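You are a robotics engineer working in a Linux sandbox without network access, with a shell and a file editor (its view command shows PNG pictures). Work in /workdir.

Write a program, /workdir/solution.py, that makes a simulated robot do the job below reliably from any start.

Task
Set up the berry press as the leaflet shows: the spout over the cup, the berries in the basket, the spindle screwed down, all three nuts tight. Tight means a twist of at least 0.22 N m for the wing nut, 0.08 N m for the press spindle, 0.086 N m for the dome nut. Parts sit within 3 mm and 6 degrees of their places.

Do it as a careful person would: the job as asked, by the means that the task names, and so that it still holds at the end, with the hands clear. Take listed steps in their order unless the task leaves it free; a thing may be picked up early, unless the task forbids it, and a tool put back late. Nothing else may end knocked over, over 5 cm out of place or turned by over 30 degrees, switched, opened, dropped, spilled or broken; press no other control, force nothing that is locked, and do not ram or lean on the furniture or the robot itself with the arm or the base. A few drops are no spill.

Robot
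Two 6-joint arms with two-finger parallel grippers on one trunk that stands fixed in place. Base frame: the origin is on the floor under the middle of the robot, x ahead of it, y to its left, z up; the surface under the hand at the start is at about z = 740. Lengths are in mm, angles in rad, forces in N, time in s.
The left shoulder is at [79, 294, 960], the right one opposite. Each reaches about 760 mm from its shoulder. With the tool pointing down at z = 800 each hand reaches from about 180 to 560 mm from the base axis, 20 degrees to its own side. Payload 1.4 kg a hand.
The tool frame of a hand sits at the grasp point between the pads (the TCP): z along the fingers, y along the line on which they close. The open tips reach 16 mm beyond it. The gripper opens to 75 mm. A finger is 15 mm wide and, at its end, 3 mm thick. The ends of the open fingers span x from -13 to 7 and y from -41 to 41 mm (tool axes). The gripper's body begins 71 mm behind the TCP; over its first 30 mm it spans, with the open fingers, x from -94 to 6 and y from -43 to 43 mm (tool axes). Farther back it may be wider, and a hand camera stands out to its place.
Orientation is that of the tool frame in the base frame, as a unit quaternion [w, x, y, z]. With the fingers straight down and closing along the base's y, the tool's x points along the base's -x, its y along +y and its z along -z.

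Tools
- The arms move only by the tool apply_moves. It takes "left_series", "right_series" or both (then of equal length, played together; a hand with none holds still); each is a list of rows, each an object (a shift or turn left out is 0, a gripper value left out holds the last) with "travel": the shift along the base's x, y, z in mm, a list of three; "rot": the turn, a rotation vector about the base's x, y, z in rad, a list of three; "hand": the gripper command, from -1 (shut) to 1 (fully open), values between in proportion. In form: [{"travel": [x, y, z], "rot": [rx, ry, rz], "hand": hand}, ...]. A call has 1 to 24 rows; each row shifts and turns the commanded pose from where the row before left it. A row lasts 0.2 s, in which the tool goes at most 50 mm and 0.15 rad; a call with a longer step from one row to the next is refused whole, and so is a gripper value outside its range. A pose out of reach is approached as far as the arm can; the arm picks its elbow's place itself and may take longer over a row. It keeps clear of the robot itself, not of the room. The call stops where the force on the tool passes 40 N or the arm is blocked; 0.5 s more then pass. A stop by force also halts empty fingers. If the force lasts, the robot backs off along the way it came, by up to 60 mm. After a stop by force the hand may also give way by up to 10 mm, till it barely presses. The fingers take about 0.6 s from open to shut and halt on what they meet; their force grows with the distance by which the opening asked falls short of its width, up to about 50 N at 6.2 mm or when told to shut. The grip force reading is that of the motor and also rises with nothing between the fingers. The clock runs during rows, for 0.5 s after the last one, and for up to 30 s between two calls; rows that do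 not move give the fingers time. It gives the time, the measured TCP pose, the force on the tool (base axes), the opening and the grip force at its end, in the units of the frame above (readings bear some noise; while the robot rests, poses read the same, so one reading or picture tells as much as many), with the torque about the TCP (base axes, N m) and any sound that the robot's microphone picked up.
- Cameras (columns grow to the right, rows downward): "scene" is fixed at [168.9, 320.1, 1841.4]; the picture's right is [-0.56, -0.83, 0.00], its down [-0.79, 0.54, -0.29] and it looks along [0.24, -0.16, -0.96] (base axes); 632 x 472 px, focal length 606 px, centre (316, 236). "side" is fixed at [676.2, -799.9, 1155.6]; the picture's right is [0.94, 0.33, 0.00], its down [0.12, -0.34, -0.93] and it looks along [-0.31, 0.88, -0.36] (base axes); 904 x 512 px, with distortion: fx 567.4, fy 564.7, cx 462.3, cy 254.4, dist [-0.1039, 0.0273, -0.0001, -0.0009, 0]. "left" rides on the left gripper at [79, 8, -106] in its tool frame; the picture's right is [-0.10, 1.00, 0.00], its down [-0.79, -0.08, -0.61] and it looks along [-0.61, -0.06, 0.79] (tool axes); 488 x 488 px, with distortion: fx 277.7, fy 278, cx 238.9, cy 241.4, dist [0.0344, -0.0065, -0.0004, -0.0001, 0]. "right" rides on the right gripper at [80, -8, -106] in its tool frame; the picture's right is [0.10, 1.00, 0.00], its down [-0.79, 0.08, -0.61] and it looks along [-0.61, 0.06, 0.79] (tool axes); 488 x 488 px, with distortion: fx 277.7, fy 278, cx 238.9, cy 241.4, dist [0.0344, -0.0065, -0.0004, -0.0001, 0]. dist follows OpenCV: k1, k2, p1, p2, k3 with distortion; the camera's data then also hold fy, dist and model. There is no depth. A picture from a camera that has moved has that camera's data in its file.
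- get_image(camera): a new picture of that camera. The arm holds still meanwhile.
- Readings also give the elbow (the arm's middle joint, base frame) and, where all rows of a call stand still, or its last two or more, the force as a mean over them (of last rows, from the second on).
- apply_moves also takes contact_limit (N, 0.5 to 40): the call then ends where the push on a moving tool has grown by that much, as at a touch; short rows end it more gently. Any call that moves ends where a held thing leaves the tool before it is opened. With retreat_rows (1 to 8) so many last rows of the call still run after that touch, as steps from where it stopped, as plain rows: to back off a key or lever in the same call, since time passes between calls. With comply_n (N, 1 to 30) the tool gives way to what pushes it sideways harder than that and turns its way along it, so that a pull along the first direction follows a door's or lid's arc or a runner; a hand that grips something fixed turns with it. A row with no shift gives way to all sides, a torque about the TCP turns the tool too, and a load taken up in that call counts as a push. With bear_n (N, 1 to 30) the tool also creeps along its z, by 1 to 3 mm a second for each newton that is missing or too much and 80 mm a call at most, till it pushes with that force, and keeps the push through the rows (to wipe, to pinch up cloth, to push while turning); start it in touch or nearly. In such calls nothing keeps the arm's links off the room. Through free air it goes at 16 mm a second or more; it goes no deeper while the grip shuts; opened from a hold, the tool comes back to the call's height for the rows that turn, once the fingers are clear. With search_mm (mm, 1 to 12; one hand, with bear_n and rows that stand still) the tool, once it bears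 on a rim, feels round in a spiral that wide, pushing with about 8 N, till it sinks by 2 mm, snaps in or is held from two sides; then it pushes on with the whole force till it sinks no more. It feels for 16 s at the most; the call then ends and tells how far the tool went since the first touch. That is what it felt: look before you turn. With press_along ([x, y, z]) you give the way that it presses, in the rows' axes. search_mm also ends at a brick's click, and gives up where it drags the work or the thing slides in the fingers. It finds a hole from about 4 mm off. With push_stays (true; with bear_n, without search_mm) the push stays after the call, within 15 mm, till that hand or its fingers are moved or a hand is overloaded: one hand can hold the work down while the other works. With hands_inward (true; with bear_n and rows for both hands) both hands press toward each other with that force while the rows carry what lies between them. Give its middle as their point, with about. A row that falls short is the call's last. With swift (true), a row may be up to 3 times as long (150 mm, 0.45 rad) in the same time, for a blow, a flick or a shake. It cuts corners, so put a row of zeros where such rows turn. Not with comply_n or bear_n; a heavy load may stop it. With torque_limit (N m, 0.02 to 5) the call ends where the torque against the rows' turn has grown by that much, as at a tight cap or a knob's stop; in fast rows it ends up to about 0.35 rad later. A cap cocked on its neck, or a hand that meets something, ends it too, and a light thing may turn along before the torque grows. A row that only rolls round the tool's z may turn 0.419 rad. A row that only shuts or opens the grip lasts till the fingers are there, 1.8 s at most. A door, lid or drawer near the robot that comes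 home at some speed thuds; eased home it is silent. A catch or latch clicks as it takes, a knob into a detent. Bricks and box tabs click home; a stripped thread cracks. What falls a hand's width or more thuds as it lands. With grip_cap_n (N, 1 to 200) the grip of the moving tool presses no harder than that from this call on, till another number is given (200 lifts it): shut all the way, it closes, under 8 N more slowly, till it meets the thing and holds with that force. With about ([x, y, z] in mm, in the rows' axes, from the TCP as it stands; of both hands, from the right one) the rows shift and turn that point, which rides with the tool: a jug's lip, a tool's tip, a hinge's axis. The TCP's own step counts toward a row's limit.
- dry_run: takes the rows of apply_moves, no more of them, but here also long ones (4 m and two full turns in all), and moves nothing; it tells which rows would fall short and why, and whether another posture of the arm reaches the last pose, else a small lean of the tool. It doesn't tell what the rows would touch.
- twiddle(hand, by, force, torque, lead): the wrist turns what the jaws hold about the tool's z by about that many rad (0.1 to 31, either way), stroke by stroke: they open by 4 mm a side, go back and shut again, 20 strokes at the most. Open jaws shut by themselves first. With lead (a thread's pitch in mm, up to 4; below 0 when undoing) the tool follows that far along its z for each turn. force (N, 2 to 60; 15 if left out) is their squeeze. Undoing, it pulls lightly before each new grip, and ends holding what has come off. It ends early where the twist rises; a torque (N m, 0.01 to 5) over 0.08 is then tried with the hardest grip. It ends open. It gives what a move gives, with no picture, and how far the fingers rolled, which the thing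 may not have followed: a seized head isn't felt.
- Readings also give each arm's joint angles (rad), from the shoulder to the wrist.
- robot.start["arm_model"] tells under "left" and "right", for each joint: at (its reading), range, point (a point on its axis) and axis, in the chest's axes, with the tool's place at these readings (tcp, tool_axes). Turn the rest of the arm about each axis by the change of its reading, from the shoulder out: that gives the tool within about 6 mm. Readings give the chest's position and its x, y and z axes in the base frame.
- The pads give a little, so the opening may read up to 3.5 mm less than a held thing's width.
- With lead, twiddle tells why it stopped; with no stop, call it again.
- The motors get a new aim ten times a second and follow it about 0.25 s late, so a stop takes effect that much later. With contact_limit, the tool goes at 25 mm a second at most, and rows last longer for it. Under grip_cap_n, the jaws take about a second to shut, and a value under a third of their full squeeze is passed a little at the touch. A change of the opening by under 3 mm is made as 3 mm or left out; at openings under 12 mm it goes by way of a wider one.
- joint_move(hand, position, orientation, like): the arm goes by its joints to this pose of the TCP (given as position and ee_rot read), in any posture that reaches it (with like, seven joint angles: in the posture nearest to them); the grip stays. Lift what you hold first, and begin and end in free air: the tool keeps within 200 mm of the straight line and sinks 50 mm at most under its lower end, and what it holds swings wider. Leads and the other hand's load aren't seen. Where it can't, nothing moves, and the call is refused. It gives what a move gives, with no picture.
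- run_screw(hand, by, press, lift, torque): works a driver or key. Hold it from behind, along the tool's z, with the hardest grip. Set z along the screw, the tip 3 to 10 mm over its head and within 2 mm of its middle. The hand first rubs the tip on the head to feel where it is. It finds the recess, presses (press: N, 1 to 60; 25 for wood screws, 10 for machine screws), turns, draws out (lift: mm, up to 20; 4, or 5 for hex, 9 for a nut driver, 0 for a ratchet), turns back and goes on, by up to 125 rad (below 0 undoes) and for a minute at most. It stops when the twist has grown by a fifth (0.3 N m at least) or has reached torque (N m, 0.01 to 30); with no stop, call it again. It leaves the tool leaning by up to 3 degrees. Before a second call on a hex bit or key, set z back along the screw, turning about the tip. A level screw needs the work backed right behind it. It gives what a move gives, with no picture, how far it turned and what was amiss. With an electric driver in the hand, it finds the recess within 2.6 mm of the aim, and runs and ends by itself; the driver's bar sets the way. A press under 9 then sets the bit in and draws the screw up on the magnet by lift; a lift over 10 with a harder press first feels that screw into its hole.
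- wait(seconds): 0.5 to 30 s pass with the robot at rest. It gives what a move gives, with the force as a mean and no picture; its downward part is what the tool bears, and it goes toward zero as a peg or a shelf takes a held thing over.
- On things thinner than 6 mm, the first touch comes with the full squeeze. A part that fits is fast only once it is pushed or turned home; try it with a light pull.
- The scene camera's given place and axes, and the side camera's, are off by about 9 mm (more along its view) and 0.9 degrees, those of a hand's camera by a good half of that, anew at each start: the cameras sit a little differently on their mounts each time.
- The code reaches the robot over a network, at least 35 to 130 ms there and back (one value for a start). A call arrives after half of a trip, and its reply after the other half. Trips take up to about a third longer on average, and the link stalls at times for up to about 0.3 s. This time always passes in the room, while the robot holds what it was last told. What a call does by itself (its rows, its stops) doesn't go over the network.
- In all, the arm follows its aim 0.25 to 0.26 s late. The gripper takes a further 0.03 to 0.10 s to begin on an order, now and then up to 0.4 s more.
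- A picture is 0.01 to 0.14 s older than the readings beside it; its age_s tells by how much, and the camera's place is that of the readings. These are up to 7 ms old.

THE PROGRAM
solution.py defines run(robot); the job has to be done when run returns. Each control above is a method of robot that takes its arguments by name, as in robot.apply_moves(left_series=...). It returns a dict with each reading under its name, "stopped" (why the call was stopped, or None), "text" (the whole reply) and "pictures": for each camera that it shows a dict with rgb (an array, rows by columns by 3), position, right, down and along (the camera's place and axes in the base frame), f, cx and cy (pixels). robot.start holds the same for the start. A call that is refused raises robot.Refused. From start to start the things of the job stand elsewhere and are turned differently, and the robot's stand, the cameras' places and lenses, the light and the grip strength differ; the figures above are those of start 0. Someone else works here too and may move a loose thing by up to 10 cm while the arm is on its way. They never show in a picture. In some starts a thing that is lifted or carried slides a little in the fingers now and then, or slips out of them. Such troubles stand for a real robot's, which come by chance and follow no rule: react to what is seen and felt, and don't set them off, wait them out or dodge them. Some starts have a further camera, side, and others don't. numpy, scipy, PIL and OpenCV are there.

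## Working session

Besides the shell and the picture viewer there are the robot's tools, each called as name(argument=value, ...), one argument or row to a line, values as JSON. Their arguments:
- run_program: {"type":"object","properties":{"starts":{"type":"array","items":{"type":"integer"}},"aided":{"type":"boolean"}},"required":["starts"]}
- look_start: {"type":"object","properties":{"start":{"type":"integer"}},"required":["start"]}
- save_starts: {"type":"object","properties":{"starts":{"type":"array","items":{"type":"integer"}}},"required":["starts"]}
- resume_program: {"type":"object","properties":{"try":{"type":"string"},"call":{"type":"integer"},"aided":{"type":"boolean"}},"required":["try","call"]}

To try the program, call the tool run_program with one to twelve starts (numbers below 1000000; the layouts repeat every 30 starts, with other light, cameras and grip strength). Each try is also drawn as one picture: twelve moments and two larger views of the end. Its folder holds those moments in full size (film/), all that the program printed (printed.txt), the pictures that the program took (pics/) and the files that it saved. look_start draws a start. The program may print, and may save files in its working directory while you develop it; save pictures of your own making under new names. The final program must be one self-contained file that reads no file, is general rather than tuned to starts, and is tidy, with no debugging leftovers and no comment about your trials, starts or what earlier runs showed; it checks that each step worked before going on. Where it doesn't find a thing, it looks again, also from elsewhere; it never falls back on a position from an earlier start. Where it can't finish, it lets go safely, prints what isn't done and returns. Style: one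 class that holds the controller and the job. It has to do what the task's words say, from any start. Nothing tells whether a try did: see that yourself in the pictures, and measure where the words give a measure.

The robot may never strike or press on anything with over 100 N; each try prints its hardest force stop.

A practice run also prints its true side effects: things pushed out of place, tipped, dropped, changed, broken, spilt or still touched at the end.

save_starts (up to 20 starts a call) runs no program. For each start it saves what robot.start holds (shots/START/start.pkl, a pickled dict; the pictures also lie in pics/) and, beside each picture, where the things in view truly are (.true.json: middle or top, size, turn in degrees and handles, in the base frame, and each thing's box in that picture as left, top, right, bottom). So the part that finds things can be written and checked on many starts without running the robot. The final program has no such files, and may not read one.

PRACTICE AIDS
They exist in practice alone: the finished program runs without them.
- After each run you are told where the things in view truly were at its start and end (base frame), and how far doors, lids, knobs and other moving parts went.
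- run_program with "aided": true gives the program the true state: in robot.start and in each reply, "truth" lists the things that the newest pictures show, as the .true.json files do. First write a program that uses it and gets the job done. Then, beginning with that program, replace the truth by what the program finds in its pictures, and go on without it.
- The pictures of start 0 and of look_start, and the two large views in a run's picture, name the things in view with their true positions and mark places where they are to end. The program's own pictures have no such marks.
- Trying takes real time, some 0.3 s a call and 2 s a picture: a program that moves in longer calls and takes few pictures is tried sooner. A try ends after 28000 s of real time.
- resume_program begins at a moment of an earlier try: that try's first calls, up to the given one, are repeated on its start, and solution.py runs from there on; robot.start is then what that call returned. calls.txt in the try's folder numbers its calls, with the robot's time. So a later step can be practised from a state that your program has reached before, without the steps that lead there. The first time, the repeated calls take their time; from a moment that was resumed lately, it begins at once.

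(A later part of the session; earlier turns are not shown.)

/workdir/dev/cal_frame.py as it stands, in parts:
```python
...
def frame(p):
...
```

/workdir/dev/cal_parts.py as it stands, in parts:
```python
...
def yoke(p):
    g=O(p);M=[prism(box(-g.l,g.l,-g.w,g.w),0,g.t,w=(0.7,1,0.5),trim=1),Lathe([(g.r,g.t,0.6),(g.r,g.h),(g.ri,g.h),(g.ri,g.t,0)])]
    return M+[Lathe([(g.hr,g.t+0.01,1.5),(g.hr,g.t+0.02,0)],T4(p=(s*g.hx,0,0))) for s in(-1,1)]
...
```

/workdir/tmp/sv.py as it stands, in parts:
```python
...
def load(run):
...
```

run_program(
  starts=[191,192,193,194,195,196,197,198,199,200,201,202],
)

```text
start 191: the program ran to its end; ended at 1566 s after 754 calls; force stops 0; side effects: none; picture: runs/059_start191/film.png
truly, at the start (base frame, mm): berry press frame middle [502.0, -55.0, 830.0], turned -91.0 degrees; enamel juice cup middle [341.0, 160.0, 757.0], turned -144.0 degrees; spouted juice pan middle [511.0, 223.0, 750.0], turned 153.0 degrees; grooved drain disc middle [332.0, 30.0, 745.0], turned -132.0 degrees; perforated press basket middle [561.0, 380.0, 774.0], turned -38.0 degrees; muslin berry parcel middle [413.0, 377.0, 761.0], turned -64.0 degrees; pressing plate middle [652.0, -345.0, 756.0], turned 131.0 degrees; press yoke middle [708.0, -124.0, 750.0], turned -38.0 degrees; cross handle middle [400.0, -273.0, 745.0], turned -3.0 degrees; wing nut middle [302.0, -157.0, 750.0], turned -87.0 degrees; wing nut middle [359.0, -459.0, 750.0], turned -145.0 degrees; press spindle middle [344.0, -76.0, 751.0], turned 143.0 degrees; dome nut middle [472.0, -383.0, 750.0], turned 87.0 degrees; spindle holder middle [495.0, -210.0, 753.0], turned -90.0 degrees
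truly, at the end (base frame, mm): berry press frame middle [353.0, 156.0, 830.0], turned -41.0 degrees; enamel juice cup middle [315.0, 111.0, 769.0], turned -62.0 degrees; spouted juice pan middle [365.0, 169.0, 802.0], turned -43.0 degrees; grooved drain disc middle [376.0, 180.0, 801.0], turned -115.0 degrees; perforated press basket middle [376.0, 179.0, 830.0], turned -21.0 degrees; muslin berry parcel middle [374.0, 178.0, 827.0], turned -90.0 degrees; pressing plate middle [377.0, 179.0, 864.0], turned -150.0 degrees; press yoke middle [376.0, 181.0, 902.0], turned -42.0 degrees; cross handle middle [376.0, 181.0, 943.0], turned 48.0 degrees; wing nut middle [435.0, 129.0, 918.0], turned -32.0 degrees; wing nut middle [315.0, 235.0, 918.0], turned -143.0 degrees; press spindle middle [376.0, 181.0, 918.0], turned -96.0 degrees; dome nut middle [376.0, 181.0, 958.0], turned 52.0 degrees
Trouble: the pan does not sit right
Trouble: the right arm was stopped: stopped in row 4 (right hand): the held thing left the tool; the commanded pose is now the measured one
The press is set up.

start 192: the program ran to its end; ended at 1590 s after 767 calls; force stops 0; side effects: none; picture: runs/059_start192/film.png
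truly, at the start (base frame, mm): berry press frame middle [560.0, 46.0, 830.0], turned -95.0 degrees; enamel juice cup middle [496.0, 508.0, 757.0], turned -28.0 degrees; spouted juice pan middle [567.0, 281.0, 750.0], turned -119.0 degrees; grooved drain disc middle [337.0, 87.0, 745.0], turned 105.0 degrees; perforated press basket middle [592.0, 511.0, 774.0], turned 135.0 degrees; muslin berry parcel middle [419.0, 379.0, 761.0], turned -92.0 degrees; pressing plate middle [504.0, -310.0, 756.0], turned 87.0 degrees; press yoke middle [706.0, -267.0, 750.0], turned 137.0 degrees; cross handle middle [411.0, -157.0, 745.0], turned 59.0 degrees; wing nut middle [373.0, -13.0, 750.0], turned -25.0 degrees; wing nut middle [572.0, -321.0, 750.0], turned -13.0 degrees; press spindle middle [407.0, 139.0, 751.0], turned -160.0 degrees; dome nut middle [339.0, -350.0, 750.0], turned -113.0 degrees; spindle holder middle [545.0, -110.0, 753.0], turned -90.0 degrees
truly, at the end (base frame, mm): berry press frame middle [375.0, 325.0, 830.0], turned -63.0 degrees; enamel juice cup middle [323.0, 297.0, 769.0], turned -9.0 degrees; spouted juice pan middle [392.0, 332.0, 802.0], turned -60.0 degrees; grooved drain disc middle [405.0, 341.0, 801.0], turned 146.0 degrees; perforated press basket middle [404.0, 341.0, 830.0], turned 148.0 degrees; muslin berry parcel middle [403.0, 340.0, 827.0], turned -82.0 degrees; pressing plate middle [403.0, 341.0, 864.0], turned 172.0 degrees; press yoke middle [404.0, 341.0, 902.0], turned 117.0 degrees; cross handle middle [404.0, 341.0, 943.0], turned 116.0 degrees; wing nut middle [441.0, 269.0, 918.0], turned -9.0 degrees; wing nut middle [368.0, 412.0, 918.0], turned 5.0 degrees; press spindle middle [404.0, 341.0, 918.0],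 turned 177.0 degrees; dome nut middle [404.0, 341.0, 958.0], turned -69.0 degrees
The press is set up.

start 193: the program ran to its end; ended at 1332 s after 672 calls; force stops 0; side effects: none; picture: runs/059_start193/film.png
truly, at the start (base frame, mm): berry press frame middle [542.0, 44.0, 830.0], turned 90.0 degrees; enamel juice cup middle [352.0, -85.0, 757.0], turned 10.0 degrees; spouted juice pan middle [453.0, 240.0, 750.0], turned -103.0 degrees; grooved drain disc middle [341.0, 122.0, 745.0], turned 131.0 degrees; perforated press basket middle [581.0, 295.0, 774.0], turned -169.0 degrees; muslin berry parcel middle [420.0, 447.0, 761.0], turned -70.0 degrees; pressing plate middle [417.0, -369.0, 756.0], turned -139.0 degrees; press yoke middle [641.0, -321.0, 750.0], turned 2.0 degrees; cross handle middle [689.0, -181.0, 745.0], turned -164.0 degrees; wing nut middle [508.0, -243.0, 750.0], turned -92.0 degrees; wing nut middle [405.0, 6.0, 750.0], turned 122.0 degrees; press spindle middle [346.0, -277.0, 751.0], turned -178.0 degrees; dome nut middle [302.0, -199.0, 750.0], turned 121.0 degrees; spindle holder middle [495.0, -160.0, 753.0], turned -90.0 degrees
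truly, at the end (base frame, mm): berry press frame middle [469.0, 200.0, 830.0], turned 92.0 degrees; enamel juice cup middle [527.0, 204.0, 769.0], turned 74.0 degrees; spouted juice pan middle [451.0, 200.0, 802.0], turned 94.0 degrees; grooved drain disc middle [434.0, 199.0, 801.0], turned 103.0 degrees; perforated press basket middle [433.0, 199.0, 830.0], turned 148.0 degrees; muslin berry parcel middle [431.0, 200.0, 827.0], turned -96.0 degrees; pressing plate middle [433.0, 199.0, 864.0], turned -123.0 degrees; press yoke middle [436.0, 200.0, 902.0], turned 93.0 degrees; cross handle middle [435.0, 200.0, 943.0], turned -88.0 degrees; wing nut middle [439.0, 119.0, 918.0], turned -136.0 degrees; wing nut middle [432.0, 279.0, 918.0], turned -179.0 degrees; press spindle middle [436.0, 200.0, 918.0], turned -103.0 degrees; dome nut middle [436.0, 200.0, 958.0], turned 85.0 degrees
Trouble: the pan does not sit right
The press is set up.

start 194: the program ran to its end; ended at 1408 s after 693 calls; force stops 0; side effects: none; picture: runs/059_start194/film.png
truly, at the start (base frame, mm): berry press frame middle [529.0, 124.0, 830.0], turned -94.0 degrees; enamel juice cup middle [505.0, 563.0, 757.0], turned -126.0 degrees; spouted juice pan middle [582.0, 352.0, 750.0], turned -153.0 degrees; grooved drain disc middle [386.0, 389.0, 745.0], turned 142.0 degrees; perforated press basket middle [661.0, 482.0, 774.0], turned -92.0 degrees; muslin berry parcel middle [397.0, 488.0, 761.0], turned -122.0 degrees; pressing plate middle [373.0, 128.0, 756.0], turned -123.0 degrees; press yoke middle [693.0, -44.0, 750.0], turned 12.0 degrees; cross handle middle [701.0, -198.0, 745.0], turned -38.0 degrees; wing nut middle [430.0, -284.0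, 750.0], turned -47.0 degrees; wing nut middle [359.0, -145.0, 750.0], turned 98.0 degrees; press spindle middle [594.0, -212.0, 751.0], turned -105.0 degrees; dome nut middle [463.0, -144.0, 750.0], turned 161.0 degrees; spindle holder middle [545.0, -60.0, 753.0], turned -90.0 degrees
truly, at the end (base frame, mm): berry press frame middle [389.0, 311.0, 830.0], turned -38.0 degrees; enamel juice cup middle [354.0, 264.0, 769.0], turned -103.0 degrees; spouted juice pan middle [401.0, 325.0, 802.0], turned -39.0 degrees; grooved drain disc middle [412.0, 337.0, 801.0], turned 163.0 degrees; perforated press basket middle [412.0, 337.0, 830.0], turned -56.0 degrees; muslin berry parcel middle [409.0, 335.0, 827.0], turned -117.0 degrees; pressing plate middle [412.0, 337.0, 864.0], turned -58.0 degrees; press yoke middle [410.0, 337.0, 902.0], turned -38.0 degrees; cross handle middle [410.0, 336.0, 943.0], turned 50.0 degrees; wing nut middle [347.0, 388.0, 918.0], turned 15.0 degrees; wing nut middle [473.0, 289.0, 918.0], turned 168.0 degrees; press spindle middle [410.0, 337.0, 918.0], turned -139.0 degrees; dome nut middle [410.0, 337.0, 958.0], turned 157.0 degrees
The press is set up.

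start 195: the program ran to its end; ended at 1249 s after 616 calls; force stops 0; side effects: none; picture: runs/059_start195/film.png
truly, at the start (base frame, mm): berry press frame middle [390.0, 112.0, 830.0], turned -179.0 degrees; enamel juice cup middle [331.0, 476.0, 757.0], turned 46.0 degrees; spouted juice pan middle [580.0, 214.0, 750.0], turned 88.0 degrees; grooved drain disc middle [601.0, 387.0, 745.0], turned 30.0 degrees; perforated press basket middle [382.0, 383.0, 774.0], turned -15.0 degrees; muslin berry parcel middle [577.0, 528.0, 761.0], turned -77.0 degrees; pressing plate middle [489.0, -327.0, 756.0], turned 177.0 degrees; press yoke middle [712.0, -33.0, 750.0], turned -107.0 degrees; cross handle middle [554.0, -182.0, 745.0], turned 172.0 degrees; wing nut middle [558.0, 67.0, 750.0], turned 84.0 degrees; wing nut middle [351.0, -114.0, 750.0], turned -124.0 degrees; press spindle middle [348.0, -235.0, 751.0], turned 126.0 degrees; dome nut middle [635.0, -108.0, 750.0], turned -90.0 degrees; spindle holder middle [495.0, -60.0, 753.0], turned -90.0 degrees
truly, at the end (base frame, mm): berry press frame middle [380.0, 165.0, 830.0], turned -148.0 degrees; enamel juice cup middle [348.0, 214.0, 769.0], turned -78.0 degrees; spouted juice pan middle [390.0, 149.0, 802.0], turned -146.0 degrees; grooved drain disc middle [399.0, 136.0, 801.0], turned 19.0 degrees; perforated press basket middle [398.0, 135.0, 830.0], turned -16.0 degrees; muslin berry parcel middle [395.0, 134.0, 827.0], turned -105.0 degrees; pressing plate middle [398.0, 135.0, 864.0], turned -107.0 degrees; press yoke middle [399.0, 136.0, 902.0], turned 33.0 degrees; cross handle middle [399.0, 136.0, 943.0], turned -148.0 degrees; wing nut middle [466.0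, 179.0, 918.0], turned 163.0 degrees; wing nut middle [331.0, 94.0, 918.0], turned -124.0 degrees; press spindle middle [399.0, 136.0, 918.0], turned -105.0 degrees; dome nut middle [399.0, 136.0, 958.0], turned -118.0 degrees
Trouble: the cup is not where it was
The press is set up.

start 196: the program ran to its end; ended at 1275 s after 614 calls; force stops 0; side effects: none; picture: runs/059_start196/film.png
truly, at the start (base frame, mm): berry press frame middle [477.0, 45.0, 830.0], turned 173.0 degrees; enamel juice cup middle [352.0, 197.0, 757.0], turned 100.0 degrees; spouted juice pan middle [487.0, 260.0, 750.0], turned -92.0 degrees; grooved drain disc middle [329.0, 370.0, 745.0], turned 76.0 degrees; perforated press basket middle [581.0, 389.0, 774.0], turned -8.0 degrees; muslin berry parcel middle [460.0, 413.0, 761.0], turned -98.0 degrees; pressing plate middle [449.0, -467.0, 756.0], turned -83.0 degrees; press yoke middle [636.0, -319.0, 750.0], turned -52.0 degrees; cross handle middle [485.0, -256.0, 745.0], turned -84.0 degrees; wing nut middle [595.0, -144.0, 750.0], turned 74.0 degrees; wing nut middle [301.0, -84.0, 750.0], turned -57.0 degrees; press spindle middle [330.0, -318.0, 751.0], turned -152.0 degrees; dome nut middle [441.0, -334.0, 750.0], turned -178.0 degrees; spindle holder middle [495.0, -160.0, 753.0], turned -90.0 degrees
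truly, at the end (base frame, mm): berry press frame middle [386.0, 142.0, 830.0], turned 126.0 degrees; enamel juice cup middle [435.0, 175.0, 769.0], turned -32.0 degrees; spouted juice pan middle [372.0, 131.0, 802.0], turned 125.0 degrees; grooved drain disc middle [358.0, 122.0, 801.0], turned -70.0 degrees; perforated press basket middle [357.0, 122.0, 830.0], turned -93.0 degrees; muslin berry parcel middle [357.0, 124.0, 827.0], turned 161.0 degrees; pressing plate middle [358.0, 122.0, 864.0], turned -65.0 degrees; press yoke middle [358.0, 123.0, 902.0], turned 126.0 degrees; cross handle middle [358.0, 122.0, 943.0], turned 35.0 degrees; wing nut middle [311.0, 187.0, 918.0], turned 62.0 degrees; wing nut middle [405.0, 57.0, 918.0], turned -43.0 degrees; press spindle middle [358.0, 123.0, 918.0], turned -129.0 degrees; dome nut middle [358.0, 123.0, 958.0], turned -140.0 degrees
The press is set up.

start 197: the program ran to its end; ended at 1422 s after 699 calls; force stops 0; side effects: none; picture: runs/059_start197/film.png
truly, at the start (base frame, mm): berry press frame middle [492.0, -21.0, 830.0], turned 9.0 degrees; enamel juice cup middle [382.0, 378.0, 757.0], turned 115.0 degrees; spouted juice pan middle [351.0, 216.0, 750.0], turned 130.0 degrees; grooved drain disc middle [301.0, 51.0, 745.0], turned 39.0 degrees; perforated press basket middle [529.0, 177.0, 774.0], turned 47.0 degrees; muslin berry parcel middle [474.0, 359.0, 761.0], turned -60.0 degrees; pressing plate middle [454.0, -314.0, 756.0], turned -47.0 degrees; press yoke middle [737.0, -178.0, 750.0], turned 48.0 degrees; cross handle middle [428.0, -491.0, 745.0], turned -49.0 degrees; wing nut middle [663.0, -24.0, 750.0], turned -151.0 degrees; wing nut middle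 [299.0, -209.0, 750.0], turned -134.0 degrees; press spindle middle [382.0, -210.0, 751.0], turned -146.0 degrees; dome nut middle [277.0, -419.0, 750.0], turned 56.0 degrees; spindle holder middle [495.0, -210.0, 753.0], turned -90.0 degrees
truly, at the end (base frame, mm): berry press frame middle [455.0, 93.0, 830.0], turned 65.0 degrees; enamel juice cup middle [508.0, 67.0, 769.0], turned 104.0 degrees; spouted juice pan middle [439.0, 101.0, 802.0], turned 66.0 degrees; grooved drain disc middle [425.0, 107.0, 801.0], turned 76.0 degrees; perforated press basket middle [426.0, 107.0, 830.0], turned 110.0 degrees; muslin berry parcel middle [423.0, 107.0, 827.0], turned -38.0 degrees; pressing plate middle [426.0, 107.0, 864.0], turned 48.0 degrees; press yoke middle [424.0, 108.0, 902.0], turned 65.0 degrees; cross handle middle [425.0, 108.0, 943.0], turned -27.0 degrees; wing nut middle [390.0, 35.0, 918.0], turned -134.0 degrees; wing nut middle [458.0, 180.0, 918.0], turned -14.0 degrees; press spindle middle [424.0, 108.0, 918.0], turned -101.0 degrees; dome nut middle [424.0, 108.0, 958.0], turned 154.0 degrees
Trouble: the pan does not sit right
The press is set up.

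start 198: the program ran to its end; ended at 1252 s after 614 calls; force stops 0; side effects: none; picture: runs/059_start198/film.png
truly, at the start (base frame, mm): berry press frame middle [492.0, 102.0, 830.0], turned 0.0 degrees; enamel juice cup middle [281.0, 198.0, 757.0], turned 152.0 degrees; spouted juice pan middle [513.0, 322.0, 750.0], turned 64.0 degrees; grooved drain disc middle [373.0, 357.0, 745.0], turned -34.0 degrees; perforated press basket middle [535.0, 514.0, 774.0], turned 87.0 degrees; muslin berry parcel middle [428.0, 472.0, 761.0], turned -109.0 degrees; pressing plate middle [344.0, -53.0, 756.0], turned -96.0 degrees; press yoke middle [628.0, -234.0, 750.0], turned 159.0 degrees; cross handle middle [394.0, -387.0, 745.0], turned -157.0 degrees; wing nut middle [515.0, -36.0, 750.0], turned -25.0 degrees; wing nut middle [525.0, -330.0, 750.0], turned -157.0 degrees; press spindle middle [647.0, 79.0, 751.0], turned 163.0 degrees; dome nut middle [606.0, -119.0, 750.0], turned 130.0 degrees; spindle holder middle [495.0, -110.0, 753.0], turned -90.0 degrees
truly, at the end (base frame, mm): berry press frame middle [363.0, 114.0, 830.0], turned 9.0 degrees; enamel juice cup middle [374.0, 56.0, 769.0], turned 164.0 degrees; spouted juice pan middle [362.0, 132.0, 802.0], turned 10.0 degrees; grooved drain disc middle [360.0, 148.0, 801.0], turned -113.0 degrees; perforated press basket middle [360.0, 147.0, 830.0], turned 50.0 degrees; muslin berry parcel middle [358.0, 149.0, 827.0], turned -104.0 degrees; pressing plate middle [360.0, 148.0, 864.0], turned -58.0 degrees; press yoke middle [359.0, 148.0, 902.0], turned -172.0 degrees; cross handle middle [359.0, 148.0, 943.0], turned -83.0 degrees; wing nut middle [437.0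, 160.0, 918.0], turned -27.0 degrees; wing nut middle [279.0, 136.0, 918.0], turned -119.0 degrees; press spindle middle [359.0, 148.0, 918.0], turned -128.0 degrees; dome nut middle [359.0, 148.0, 958.0], turned 112.0 degrees
Trouble: the berries is not where it was
The press is set up.

start 199: the program ran to its end; ended at 1173 s after 568 calls; force stops 0; side effects: none; picture: runs/059_start199/film.png
truly, at the start (base frame, mm): berry press frame middle [367.0, 86.0, 830.0], turned 13.0 degrees; enamel juice cup middle [547.0, 44.0, 757.0], turned -101.0 degrees; spouted juice pan middle [477.0, 295.0, 750.0], turned 88.0 degrees; grooved drain disc middle [319.0, 467.0, 745.0], turned 178.0 degrees; perforated press basket middle [475.0, 401.0, 774.0], turned -8.0 degrees; muslin berry parcel middle [342.0, 368.0, 761.0], turned -124.0 degrees; pressing plate middle [288.0, -191.0, 756.0], turned 13.0 degrees; press yoke middle [672.0, -55.0, 750.0], turned 18.0 degrees; cross handle middle [479.0, -374.0, 745.0], turned -36.0 degrees; wing nut middle [614.0, -336.0, 750.0], turned -12.0 degrees; wing nut middle [242.0, -72.0, 750.0], turned -83.0 degrees; press spindle middle [276.0, -301.0, 751.0], turned 176.0 degrees; dome nut middle [378.0, -249.0, 750.0], turned -67.0 degrees; spindle holder middle [445.0, -110.0, 753.0], turned -90.0 degrees; leaflet middle [664.0, 367.0, 873.0], turned -90.0 degrees
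truly, at the end (base frame, mm): berry press frame middle [367.0, 86.0, 830.0], turned 13.0 degrees; enamel juice cup middle [379.0, 28.0, 769.0], turned -161.0 degrees; spouted juice pan middle [362.0, 104.0, 802.0], turned 12.0 degrees; grooved drain disc middle [358.0, 120.0, 801.0], turned 88.0 degrees; perforated press basket middle [358.0, 119.0, 830.0], turned -23.0 degrees; muslin berry parcel middle [355.0, 121.0, 827.0], turned -173.0 degrees; pressing plate middle [358.0, 119.0, 864.0], turned 45.0 degrees; press yoke middle [360.0, 120.0, 902.0], turned 13.0 degrees; cross handle middle [360.0, 120.0, 943.0], turned 11.0 degrees; wing nut middle [282.0, 101.0, 918.0], turned 48.0 degrees; wing nut middle [438.0, 137.0, 918.0], turned -24.0 degrees; press spindle middle [360.0, 120.0, 918.0], turned -122.0 degrees; dome nut middle [360.0, 120.0, 958.0], turned -25.0 degrees
The press is set up.

start 200: the program ran to its end; ended at 1348 s after 651 calls; force stops 0; side effects: none; picture: runs/059_start200/film.png
truly, at the start (base frame, mm): berry press frame middle [455.0, 30.0, 830.0], turned -91.0 degrees; enamel juice cup middle [304.0, 80.0, 757.0], turned 17.0 degrees; spouted juice pan middle [441.0, 232.0, 750.0], turned -98.0 degrees; grooved drain disc middle [286.0, 297.0, 745.0], turned -57.0 degrees; perforated press basket middle [298.0, 443.0, 774.0], turned -143.0 degrees; muslin berry parcel middle [412.0, 402.0, 761.0], turned -121.0 degrees; pressing plate middle [296.0, -351.0, 756.0], turned -35.0 degrees; press yoke middle [720.0, -257.0, 750.0], turned -107.0 degrees; cross handle middle [545.0, -259.0, 745.0], turned -7.0 degrees; wing nut middle [239.0, -192.0, 750.0], turned -151.0 degrees; wing nut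 middle [349.0, -120.0, 750.0], turned 107.0 degrees; press spindle middle [618.0, -40.0, 752.0], turned 48.0 degrees; dome nut middle [492.0, -475.0, 750.0], turned 77.0 degrees; spindle holder middle [445.0, -160.0, 753.0], turned -90.0 degrees
truly, at the end (base frame, mm): berry press frame middle [367.0, 202.0, 830.0], turned -54.0 degrees; enamel juice cup middle [321.0, 165.0, 769.0], turned 100.0 degrees; spouted juice pan middle [382.0, 212.0, 802.0], turned -57.0 degrees; grooved drain disc middle [396.0, 220.0, 801.0], turned -98.0 degrees; perforated press basket middle [396.0, 219.0, 830.0], turned -156.0 degrees; muslin berry parcel middle [396.0, 221.0, 827.0], turned -147.0 degrees; pressing plate middle [396.0, 220.0, 864.0], turned -15.0 degrees; press yoke middle [395.0, 221.0, 902.0], turned -54.0 degrees; cross handle middle [395.0, 221.0, 943.0], turned 34.0 degrees; wing nut middle [442.0, 157.0, 918.0], turned 64.0 degrees; wing nut middle [348.0, 286.0, 918.0], turned 167.0 degrees; press spindle middle [395.0, 221.0, 918.0], turned -100.0 degrees; dome nut middle [395.0, 221.0, 958.0], turned 62.0 degrees
The press is set up.

start 201: the program ran to its end; ended at 1404 s after 664 calls; force stops 0; side effects: none; picture: runs/059_start201/film.png
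truly, at the start (base frame, mm): berry press frame middle [474.0, 144.0, 830.0], turned 2.0 degrees; enamel juice cup middle [364.0, 296.0, 757.0], turned -90.0 degrees; spouted juice pan middle [588.0, 421.0, 750.0], turned -92.0 degrees; grooved drain disc middle [543.0, 296.0, 745.0], turned -112.0 degrees; perforated press basket middle [359.0, 453.0, 774.0], turned 155.0 degrees; muslin berry parcel middle [566.0, 520.0, 761.0], turned -73.0 degrees; pressing plate middle [350.0, -238.0, 756.0], turned 111.0 degrees; press yoke middle [356.0, -74.0, 750.0], turned 106.0 degrees; cross handle middle [627.0, -238.0, 745.0], turned 30.0 degrees; wing nut middle [674.0, -115.0, 750.0], turned 78.0 degrees; wing nut middle [470.0, -363.0, 750.0], turned -89.0 degrees; press spindle middle [637.0, 153.0, 751.0], turned 166.0 degrees; dome nut middle [511.0, -217.0, 750.0], turned 42.0 degrees; spindle holder middle [495.0, -60.0, 753.0], turned -90.0 degrees
truly, at the end (base frame, mm): berry press frame middle [400.0, 140.0, 830.0], turned 8.0 degrees; enamel juice cup middle [409.0, 82.0, 769.0], turned -171.0 degrees; spouted juice pan middle [399.0, 158.0, 802.0], turned 10.0 degrees; perforated press basket middle [396.0, 173.0, 830.0], turned 150.0 degrees; muslin berry parcel middle [394.0, 174.0, 827.0], turned -108.0 degrees; pressing plate middle [396.0, 173.0, 864.0], turned 172.0 degrees; press yoke middle [396.0, 173.0, 902.0], turned -172.0 degrees; cross handle middle [396.0, 174.0, 943.0], turned 92.0 degrees; wing nut middle [316.0, 163.0, 918.0], turned 135.0 degrees; wing nut middle [475.0, 184.0, 918.0], turned 45.0 degrees; press spindle middle [396.0, 173.0, 918.0], turned -96.0 degrees; dome nut middle [396.0, 173.0, 958.0], turned 18.0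 degrees
Trouble: the pan is not where it was
The press is set up.

start 202: the program ran to its end; ended at 1364 s after 665 calls; force stops 0; side effects: none; picture: runs/059_start202/film.png
truly, at the start (base frame, mm): berry press frame middle [617.0, -70.0, 830.0], turned -88.0 degrees; enamel juice cup middle [376.0, -58.0, 757.0], turned -147.0 degrees; spouted juice pan middle [419.0, 98.0, 750.0], turned -91.0 degrees; grooved drain disc middle [372.0, 215.0, 745.0], turned -110.0 degrees; perforated press basket middle [586.0, 161.0, 774.0], turned -3.0 degrees; muslin berry parcel middle [565.0, 334.0, 761.0], turned -116.0 degrees; pressing plate middle [446.0, -427.0, 756.0], turned -97.0 degrees; press yoke middle [727.0, -371.0, 750.0], turned 161.0 degrees; cross handle middle [555.0, -358.0, 745.0], turned 151.0 degrees; wing nut middle [481.0, -509.0, 750.0], turned -13.0 degrees; wing nut middle [463.0, -317.0, 750.0], turned 6.0 degrees; press spindle middle [361.0, -384.0, 751.0], turned 65.0 degrees; dome nut middle [429.0, -202.0, 750.0], turned 90.0 degrees; spindle holder middle [545.0, -260.0, 753.0], turned -90.0 degrees
truly, at the end (base frame, mm): berry press frame middle [394.0, -166.0, 830.0], turned -157.0 degrees; enamel juice cup middle [372.0, -111.0, 769.0], turned 107.0 degrees; spouted juice pan middle [401.0, -182.0, 802.0], turned -161.0 degrees; grooved drain disc middle [406.0, -197.0, 801.0], turned 135.0 degrees; perforated press basket middle [406.0, -197.0, 830.0], turned -41.0 degrees; muslin berry parcel middle [405.0, -194.0, 827.0], turned -166.0 degrees; pressing plate middle [406.0, -197.0, 864.0], turned -64.0 degrees; press yoke middle [408.0, -197.0, 902.0], turned -157.0 degrees; cross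 handle middle [408.0, -198.0, 943.0], turned 109.0 degrees; wing nut middle [481.0, -166.0, 918.0], turned 5.0 degrees; wing nut middle [334.0, -229.0, 918.0], turned 3.0 degrees; press spindle middle [408.0, -197.0, 918.0], turned -67.0 degrees; dome nut middle [408.0, -197.0, 958.0], turned 21.0 degrees
The press is set up.
```

```bash
cd /workdir; cmp solution.py tmp/solution_final_a.py && echo same; ls runs/059_start201; head -c 1500 runs/059_start201/calls.txt; echo; tail -n 5 runs/059_start201/calls.txt | cut -c1-400; tail -n 4 runs/059_start*/printed.txt | cut -c1-200
```

```text
same
calls.txt
film
film.png
pics
printed.txt
solution.py
1 8.6 s apply_moves
2 12.1 s apply_moves
3 12.1 s get_image
4 37.8 s apply_moves
5 37.9 s get_image
6 39.5 s apply_moves
7 39.5 s get_image
8 41.7 s apply_moves
9 41.8 s get_image
10 43.5 s apply_moves
11 43.7 s get_image
12 48.0 s apply_moves
13 48.1 s get_image
14 62.1 s apply_moves
15 62.2 s get_image
16 66.8 s apply_moves
17 67.5 s joint_move
18 67.6 s get_image
19 73.4 s apply_moves
20 78.7 s apply_moves
21 78.8 s get_image
22 83.7 s apply_moves
23 83.8 s get_image
24 88.7 s apply_moves
25 89.5 s joint_move
26 89.6 s get_image
27 94.5 s apply_moves
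28 94.6 s get_image
29 115.5 s apply_moves
30 118.6 s apply_moves
31 118.7 s get_image
32 135.3 s apply_moves
33 135.4 s get_image
34 144.8 s apply_moves
35 144.9 s get_image
36 147.6 s apply_moves
37 149.6 s apply_moves
38 151.1 s apply_moves
39 157.0 s apply_moves
40 158.2 s apply_moves
41 159.0 s joint_move
42 159.1 s get_image
43 163.2 s apply_moves
44 163.3 s get_image
45 165.8 s apply_moves
46 169.8 s apply_moves
47 169.9 s get_image
48 171.4 s apply_moves
49 173.1 s apply_moves
50 173.2 s get_image
51 180.1 s apply_moves
52 180.9 s joint_move
53 181.0 s get_image
54 182.7 s joint_move
55 183.9 s apply_moves
56 185.3 s apply_moves
57 186.1 s joint_move
58 187.1 s apply_moves
59 188.8 s apply_moves
60 193.0 s apply_moves
61 194.7 s apply_moves
62 194.8 s get_image
63 211.3 s apply_moves
64 211.4 s get_image
65 219.8 s apply_moves
66 219.9 s get_image
67 223.9 s apply_moves
68 225.1 s apply_moves
69 226.5 s apply_moves
70 
660 1397.1 s apply_moves
661 1397.9 s joint_move
662 1399.0 s apply_moves
663 1400.8 s apply_moves
664 1404.5 s apply_moves
==> runs/059_start191/printed.txt <==
Trouble: the pan does not sit right
Trouble: the right arm was stopped: stopped in row 4 (right hand): the held thing left the tool; the commanded pose is now the measured one
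The press is set up.

==> runs/059_start192/printed.txt <==
The press is set up.

==> runs/059_start193/printed.txt <==
Trouble: the pan does not sit right
The press is set up.

==> runs/059_start194/printed.txt <==
The press is set up.

==> runs/059_start195/printed.txt <==
Trouble: the cup is not where it was
The press is set up.

==> runs/059_start196/printed.txt <==
The press is set up.

==> runs/059_start197/printed.txt <==
Trouble: the pan does not sit right
The press is set up.

==> runs/059_start198/printed.txt <==
Trouble: the berries is not where it was
The press is set up.

==> runs/059_start199/printed.txt <==
The press is set up.

==> runs/059_start200/printed.txt <==
The press is set up.

==> runs/059_start201/printed.txt <==
Trouble: the pan is not where it was
The press is set up.

==> runs/059_start202/printed.txt <==
The press is set up.
```

View /workdir/runs/059_start201/film.png

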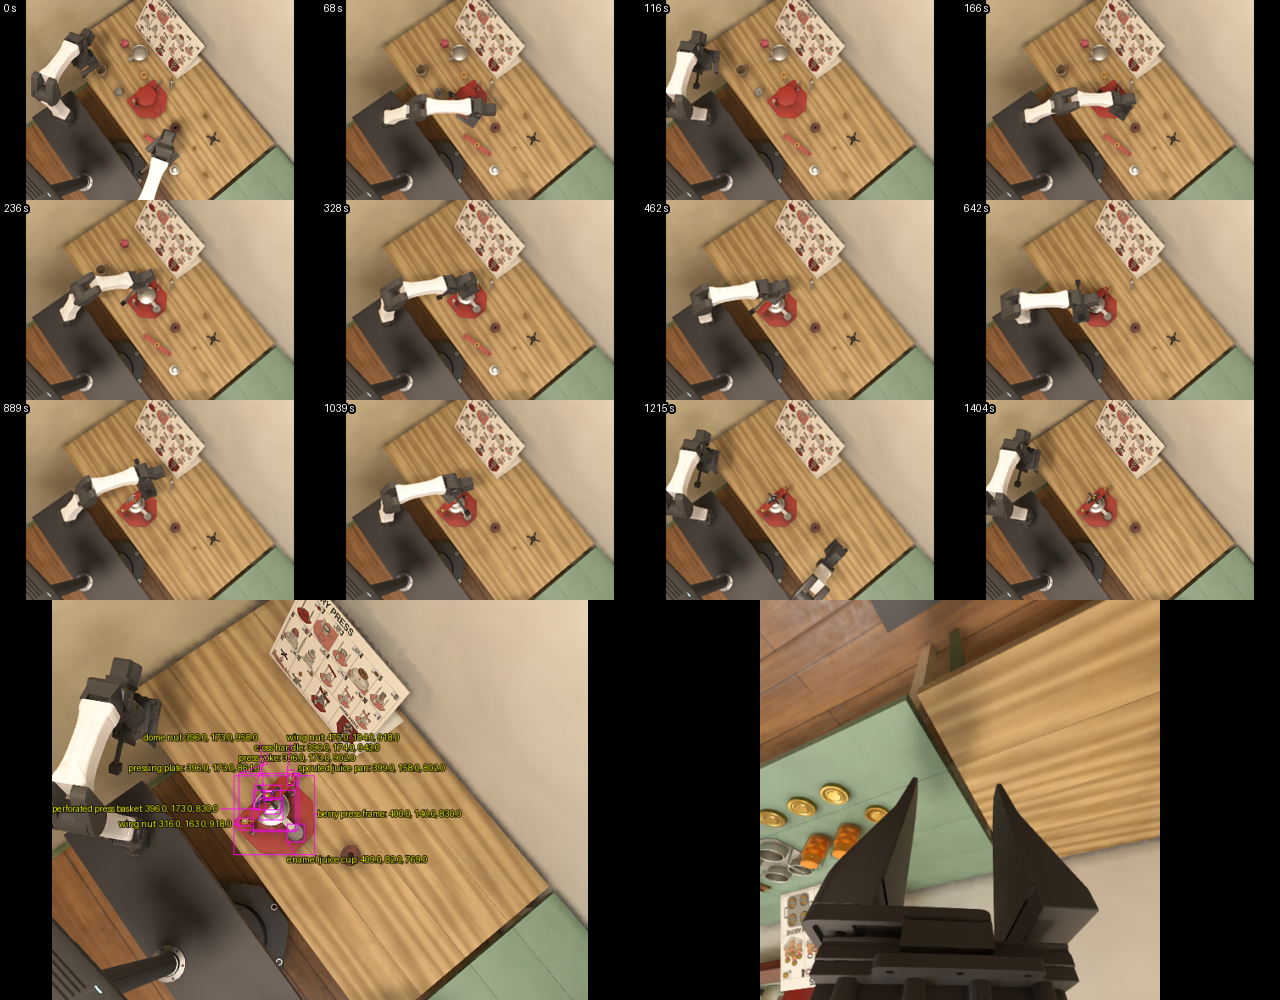

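```bash
cd /workdir && cat > tmp/t115.py <<'EOF'
import numpy as np
# start: frame(x,y,yaw) cup pan(x,y,yaw) disc basket berries plate yoke(x,y,yaw) handle w1 w2 spindle
D={191:((353,156,-41),(315,111),(365,169,-43),(376,180),(376,179),(374,178),(377,179),(376,181,-42),(376,181),(435,129),(315,235),(376,181)),
192:((375,325,-63),(323,297),(392,332,-60),(405,341),(404,341),(403,340),(403,341),(404,341,117),(404,341),(441,269),(368,412),(404,341)),
193:((469,200,92),(527,204),(451,200,94),(434,199),(433,199),(431,200),(433,199),(436,200,93),(435,200),(439,119),(432,279),(436,200)),
194:((389,311,-38),(354,264),(401,325,-39),(412,337),(412,337),(409,335),(412,337),(410,337,-38),(410,336),(347,388),(473,289),(410,337)),
195:((380,165,-148),(348,214),(390,149,-146),(399,136),(398,135),(395,134),(398,135),(399,136,33),(399,136),(466,179),(331,94),(399,136)),
196:((386,142,126),(435,175),(372,131,125),(358,122),(357,122),(357,124),(358,122),(358,123,126),(358,122),(311,187),(405,57),(358,123)),
197:((455,93,65),(508,67),(439,101,66),(425,107),(426,107),(423,107),(426,107),(424,108,65),(425,108),(390,35),(458,180),(424,108)),
198:((363,114,9),(374,56),(362,132,10),(360,148),(360,147),(358,149),(360,148),(359,148,-172),(359,148),(437,160),(279,136),(359,148)),
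199:((367,86,13),(379,28),(362,104,12),(358,120),(358,119),(355,121),(358,119),(360,120,13),(360,120),(282,101),(438,137),(360,120)),
200:((367,202,-54),(321,165),(382,212,-57),(396,220),(396,219),(396,221),(396,220),(395,221,-54),(395,221),(442,157),(348,286),(395,221)),
201:((400,140,8),(409,82),(399,158,10),(np.nan,np.nan),(396,173),(394,174),(396,173),(396,173,-172),(396,174),(316,163),(475,184),(396,173)),
202:((394,-166,-157),(372,-111),(401,-182,-161),(406,-197),(406,-197),(405,-194),(406,-197),(408,-197,-157),(408,-198),(481,-166),(334,-229),(408,-197))}
R=lambda a:np.array([[np.cos(np.radians(a)),-np.sin(np.radians(a))],[np.sin(np.radians(a)),np.cos(np.radians(a))]])
n=np.linalg.norm
for s,(f,cup,pan,disc,bas,ber,pl,yo,ha,w1,w2,sp) in D.items():
    ax=np.array(f[:2])+R(f[2])@(0,34); pa=np.array(pan[:2])+R(pan[2])@(0,16)
    print(s,'vs frame: cup %.1f pan %.1f (%+d deg) disc %.1f basket %.1f plate %.1f berries %.1f yoke %.1f handle %.1f'%(n(cup-ax-R(f[2])@(0,-92.8)),n(pa-ax),pan[2]-f[2],n(disc-ax),n(bas-ax),n(pl-ax),n(ber-ax),n(yo[:2]-ax),n(ha-ax)),
      '| vs parent: disc %.1f basket %.1f plate %.1f berries %.1f'%(n(disc-pa),n(bas-pa),n(np.subtract(pl,bas)),n(np.subtract(ber,bas))))
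EOF
python3 tmp/t115.py; python3 - <<'EOF'
import json,glob
f=sorted(glob.glob('/workdir/shots/0/pics/*.true.json'))[0]
d=json.load(open(f)); print({k:v for k,v in d.items() if k!='things'})
EOF
```

```text
191 vs frame: cup 0.8 pan 1.1 (-2 deg) disc 1.8 basket 2.7 plate 3.2 berries 3.9 yoke 1.0 handle 1.0 | vs parent: disc 0.7 basket 1.7 plate 1.0 berries 2.2
192 vs frame: cup 1.4 pan 0.7 (+3 deg) disc 0.6 basket 1.4 plate 2.4 berries 2.3 yoke 1.4 handle 1.4 | vs parent: disc 1.3 basket 2.1 plate 1.0 berries 1.4
193 vs frame: cup 2.1 pan 0.1 (+2 deg) disc 1.0 basket 2.0 plate 2.0 berries 4.2 yoke 1.5 handle 1.2 | vs parent: disc 1.0 basket 2.0 plate 0.0 berries 2.2
194 vs frame: cup 1.4 pan 1.2 (-1 deg) disc 2.2 basket 2.2 plate 2.2 berries 2.9 yoke 0.8 handle 1.8 | vs parent: disc 1.0 basket 1.0 plate 0.0 berries 3.6
195 vs frame: cup 1.2 pan 1.0 (+2 deg) disc 1.0 basket 1.2 plate 1.2 berries 3.7 yoke 1.0 handle 1.0 | vs parent: disc 0.3 basket 1.2 plate 0.0 berries 3.2
196 vs frame: cup 2.1 pan 0.4 (-1 deg) disc 0.5 basket 1.5 plate 0.5 berries 2.5 yoke 1.1 handle 0.5 | vs parent: disc 0.9 basket 1.9 plate 1.0 berries 2.0
197 vs frame: cup 1.2 pan 0.2 (+1 deg) disc 0.9 basket 1.9 plate 1.9 berries 1.2 yoke 0.7 handle 1.0 | vs parent: disc 0.8 basket 1.7 plate 0.0 berries 3.0
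198 vs frame: cup 1.8 pan 1.6 (+1 deg) disc 2.4 basket 2.4 plate 2.4 berries 1.5 yoke 1.4 handle 1.4 | vs parent: disc 0.8 basket 1.1 plate 1.0 berries 2.8
199 vs frame: cup 1.4 pan 0.9 (-1 deg) disc 1.6 basket 1.4 plate 1.4 berries 4.7 yoke 1.1 handle 1.1 | vs parent: disc 0.8 basket 0.9 plate 0.0 berries 3.6
200 vs frame: cup 2.9 pan 1.6 (-3 deg) disc 2.5 basket 3.3 plate 2.5 berries 1.8 yoke 1.1 handle 1.1 | vs parent: disc 0.9 basket 1.8 plate 1.0 berries 2.0
201 vs frame: cup 0.8 pan 1.0 (+2 deg) disc nan basket 1.0 plate 1.0 berries 1.3 yoke 1.0 handle 0.8 | vs parent: disc nan basket 0.8 plate 0.0 berries 2.2
202 vs frame: cup 1.3 pan 1.1 (-4 deg) disc 1.3 basket 1.3 plate 1.3 berries 4.0 yoke 0.8 handle 1.0 | vs parent: disc 0.2 basket 0.2 plate 0.0 berries 3.2
{'time_s': 0.0}
```

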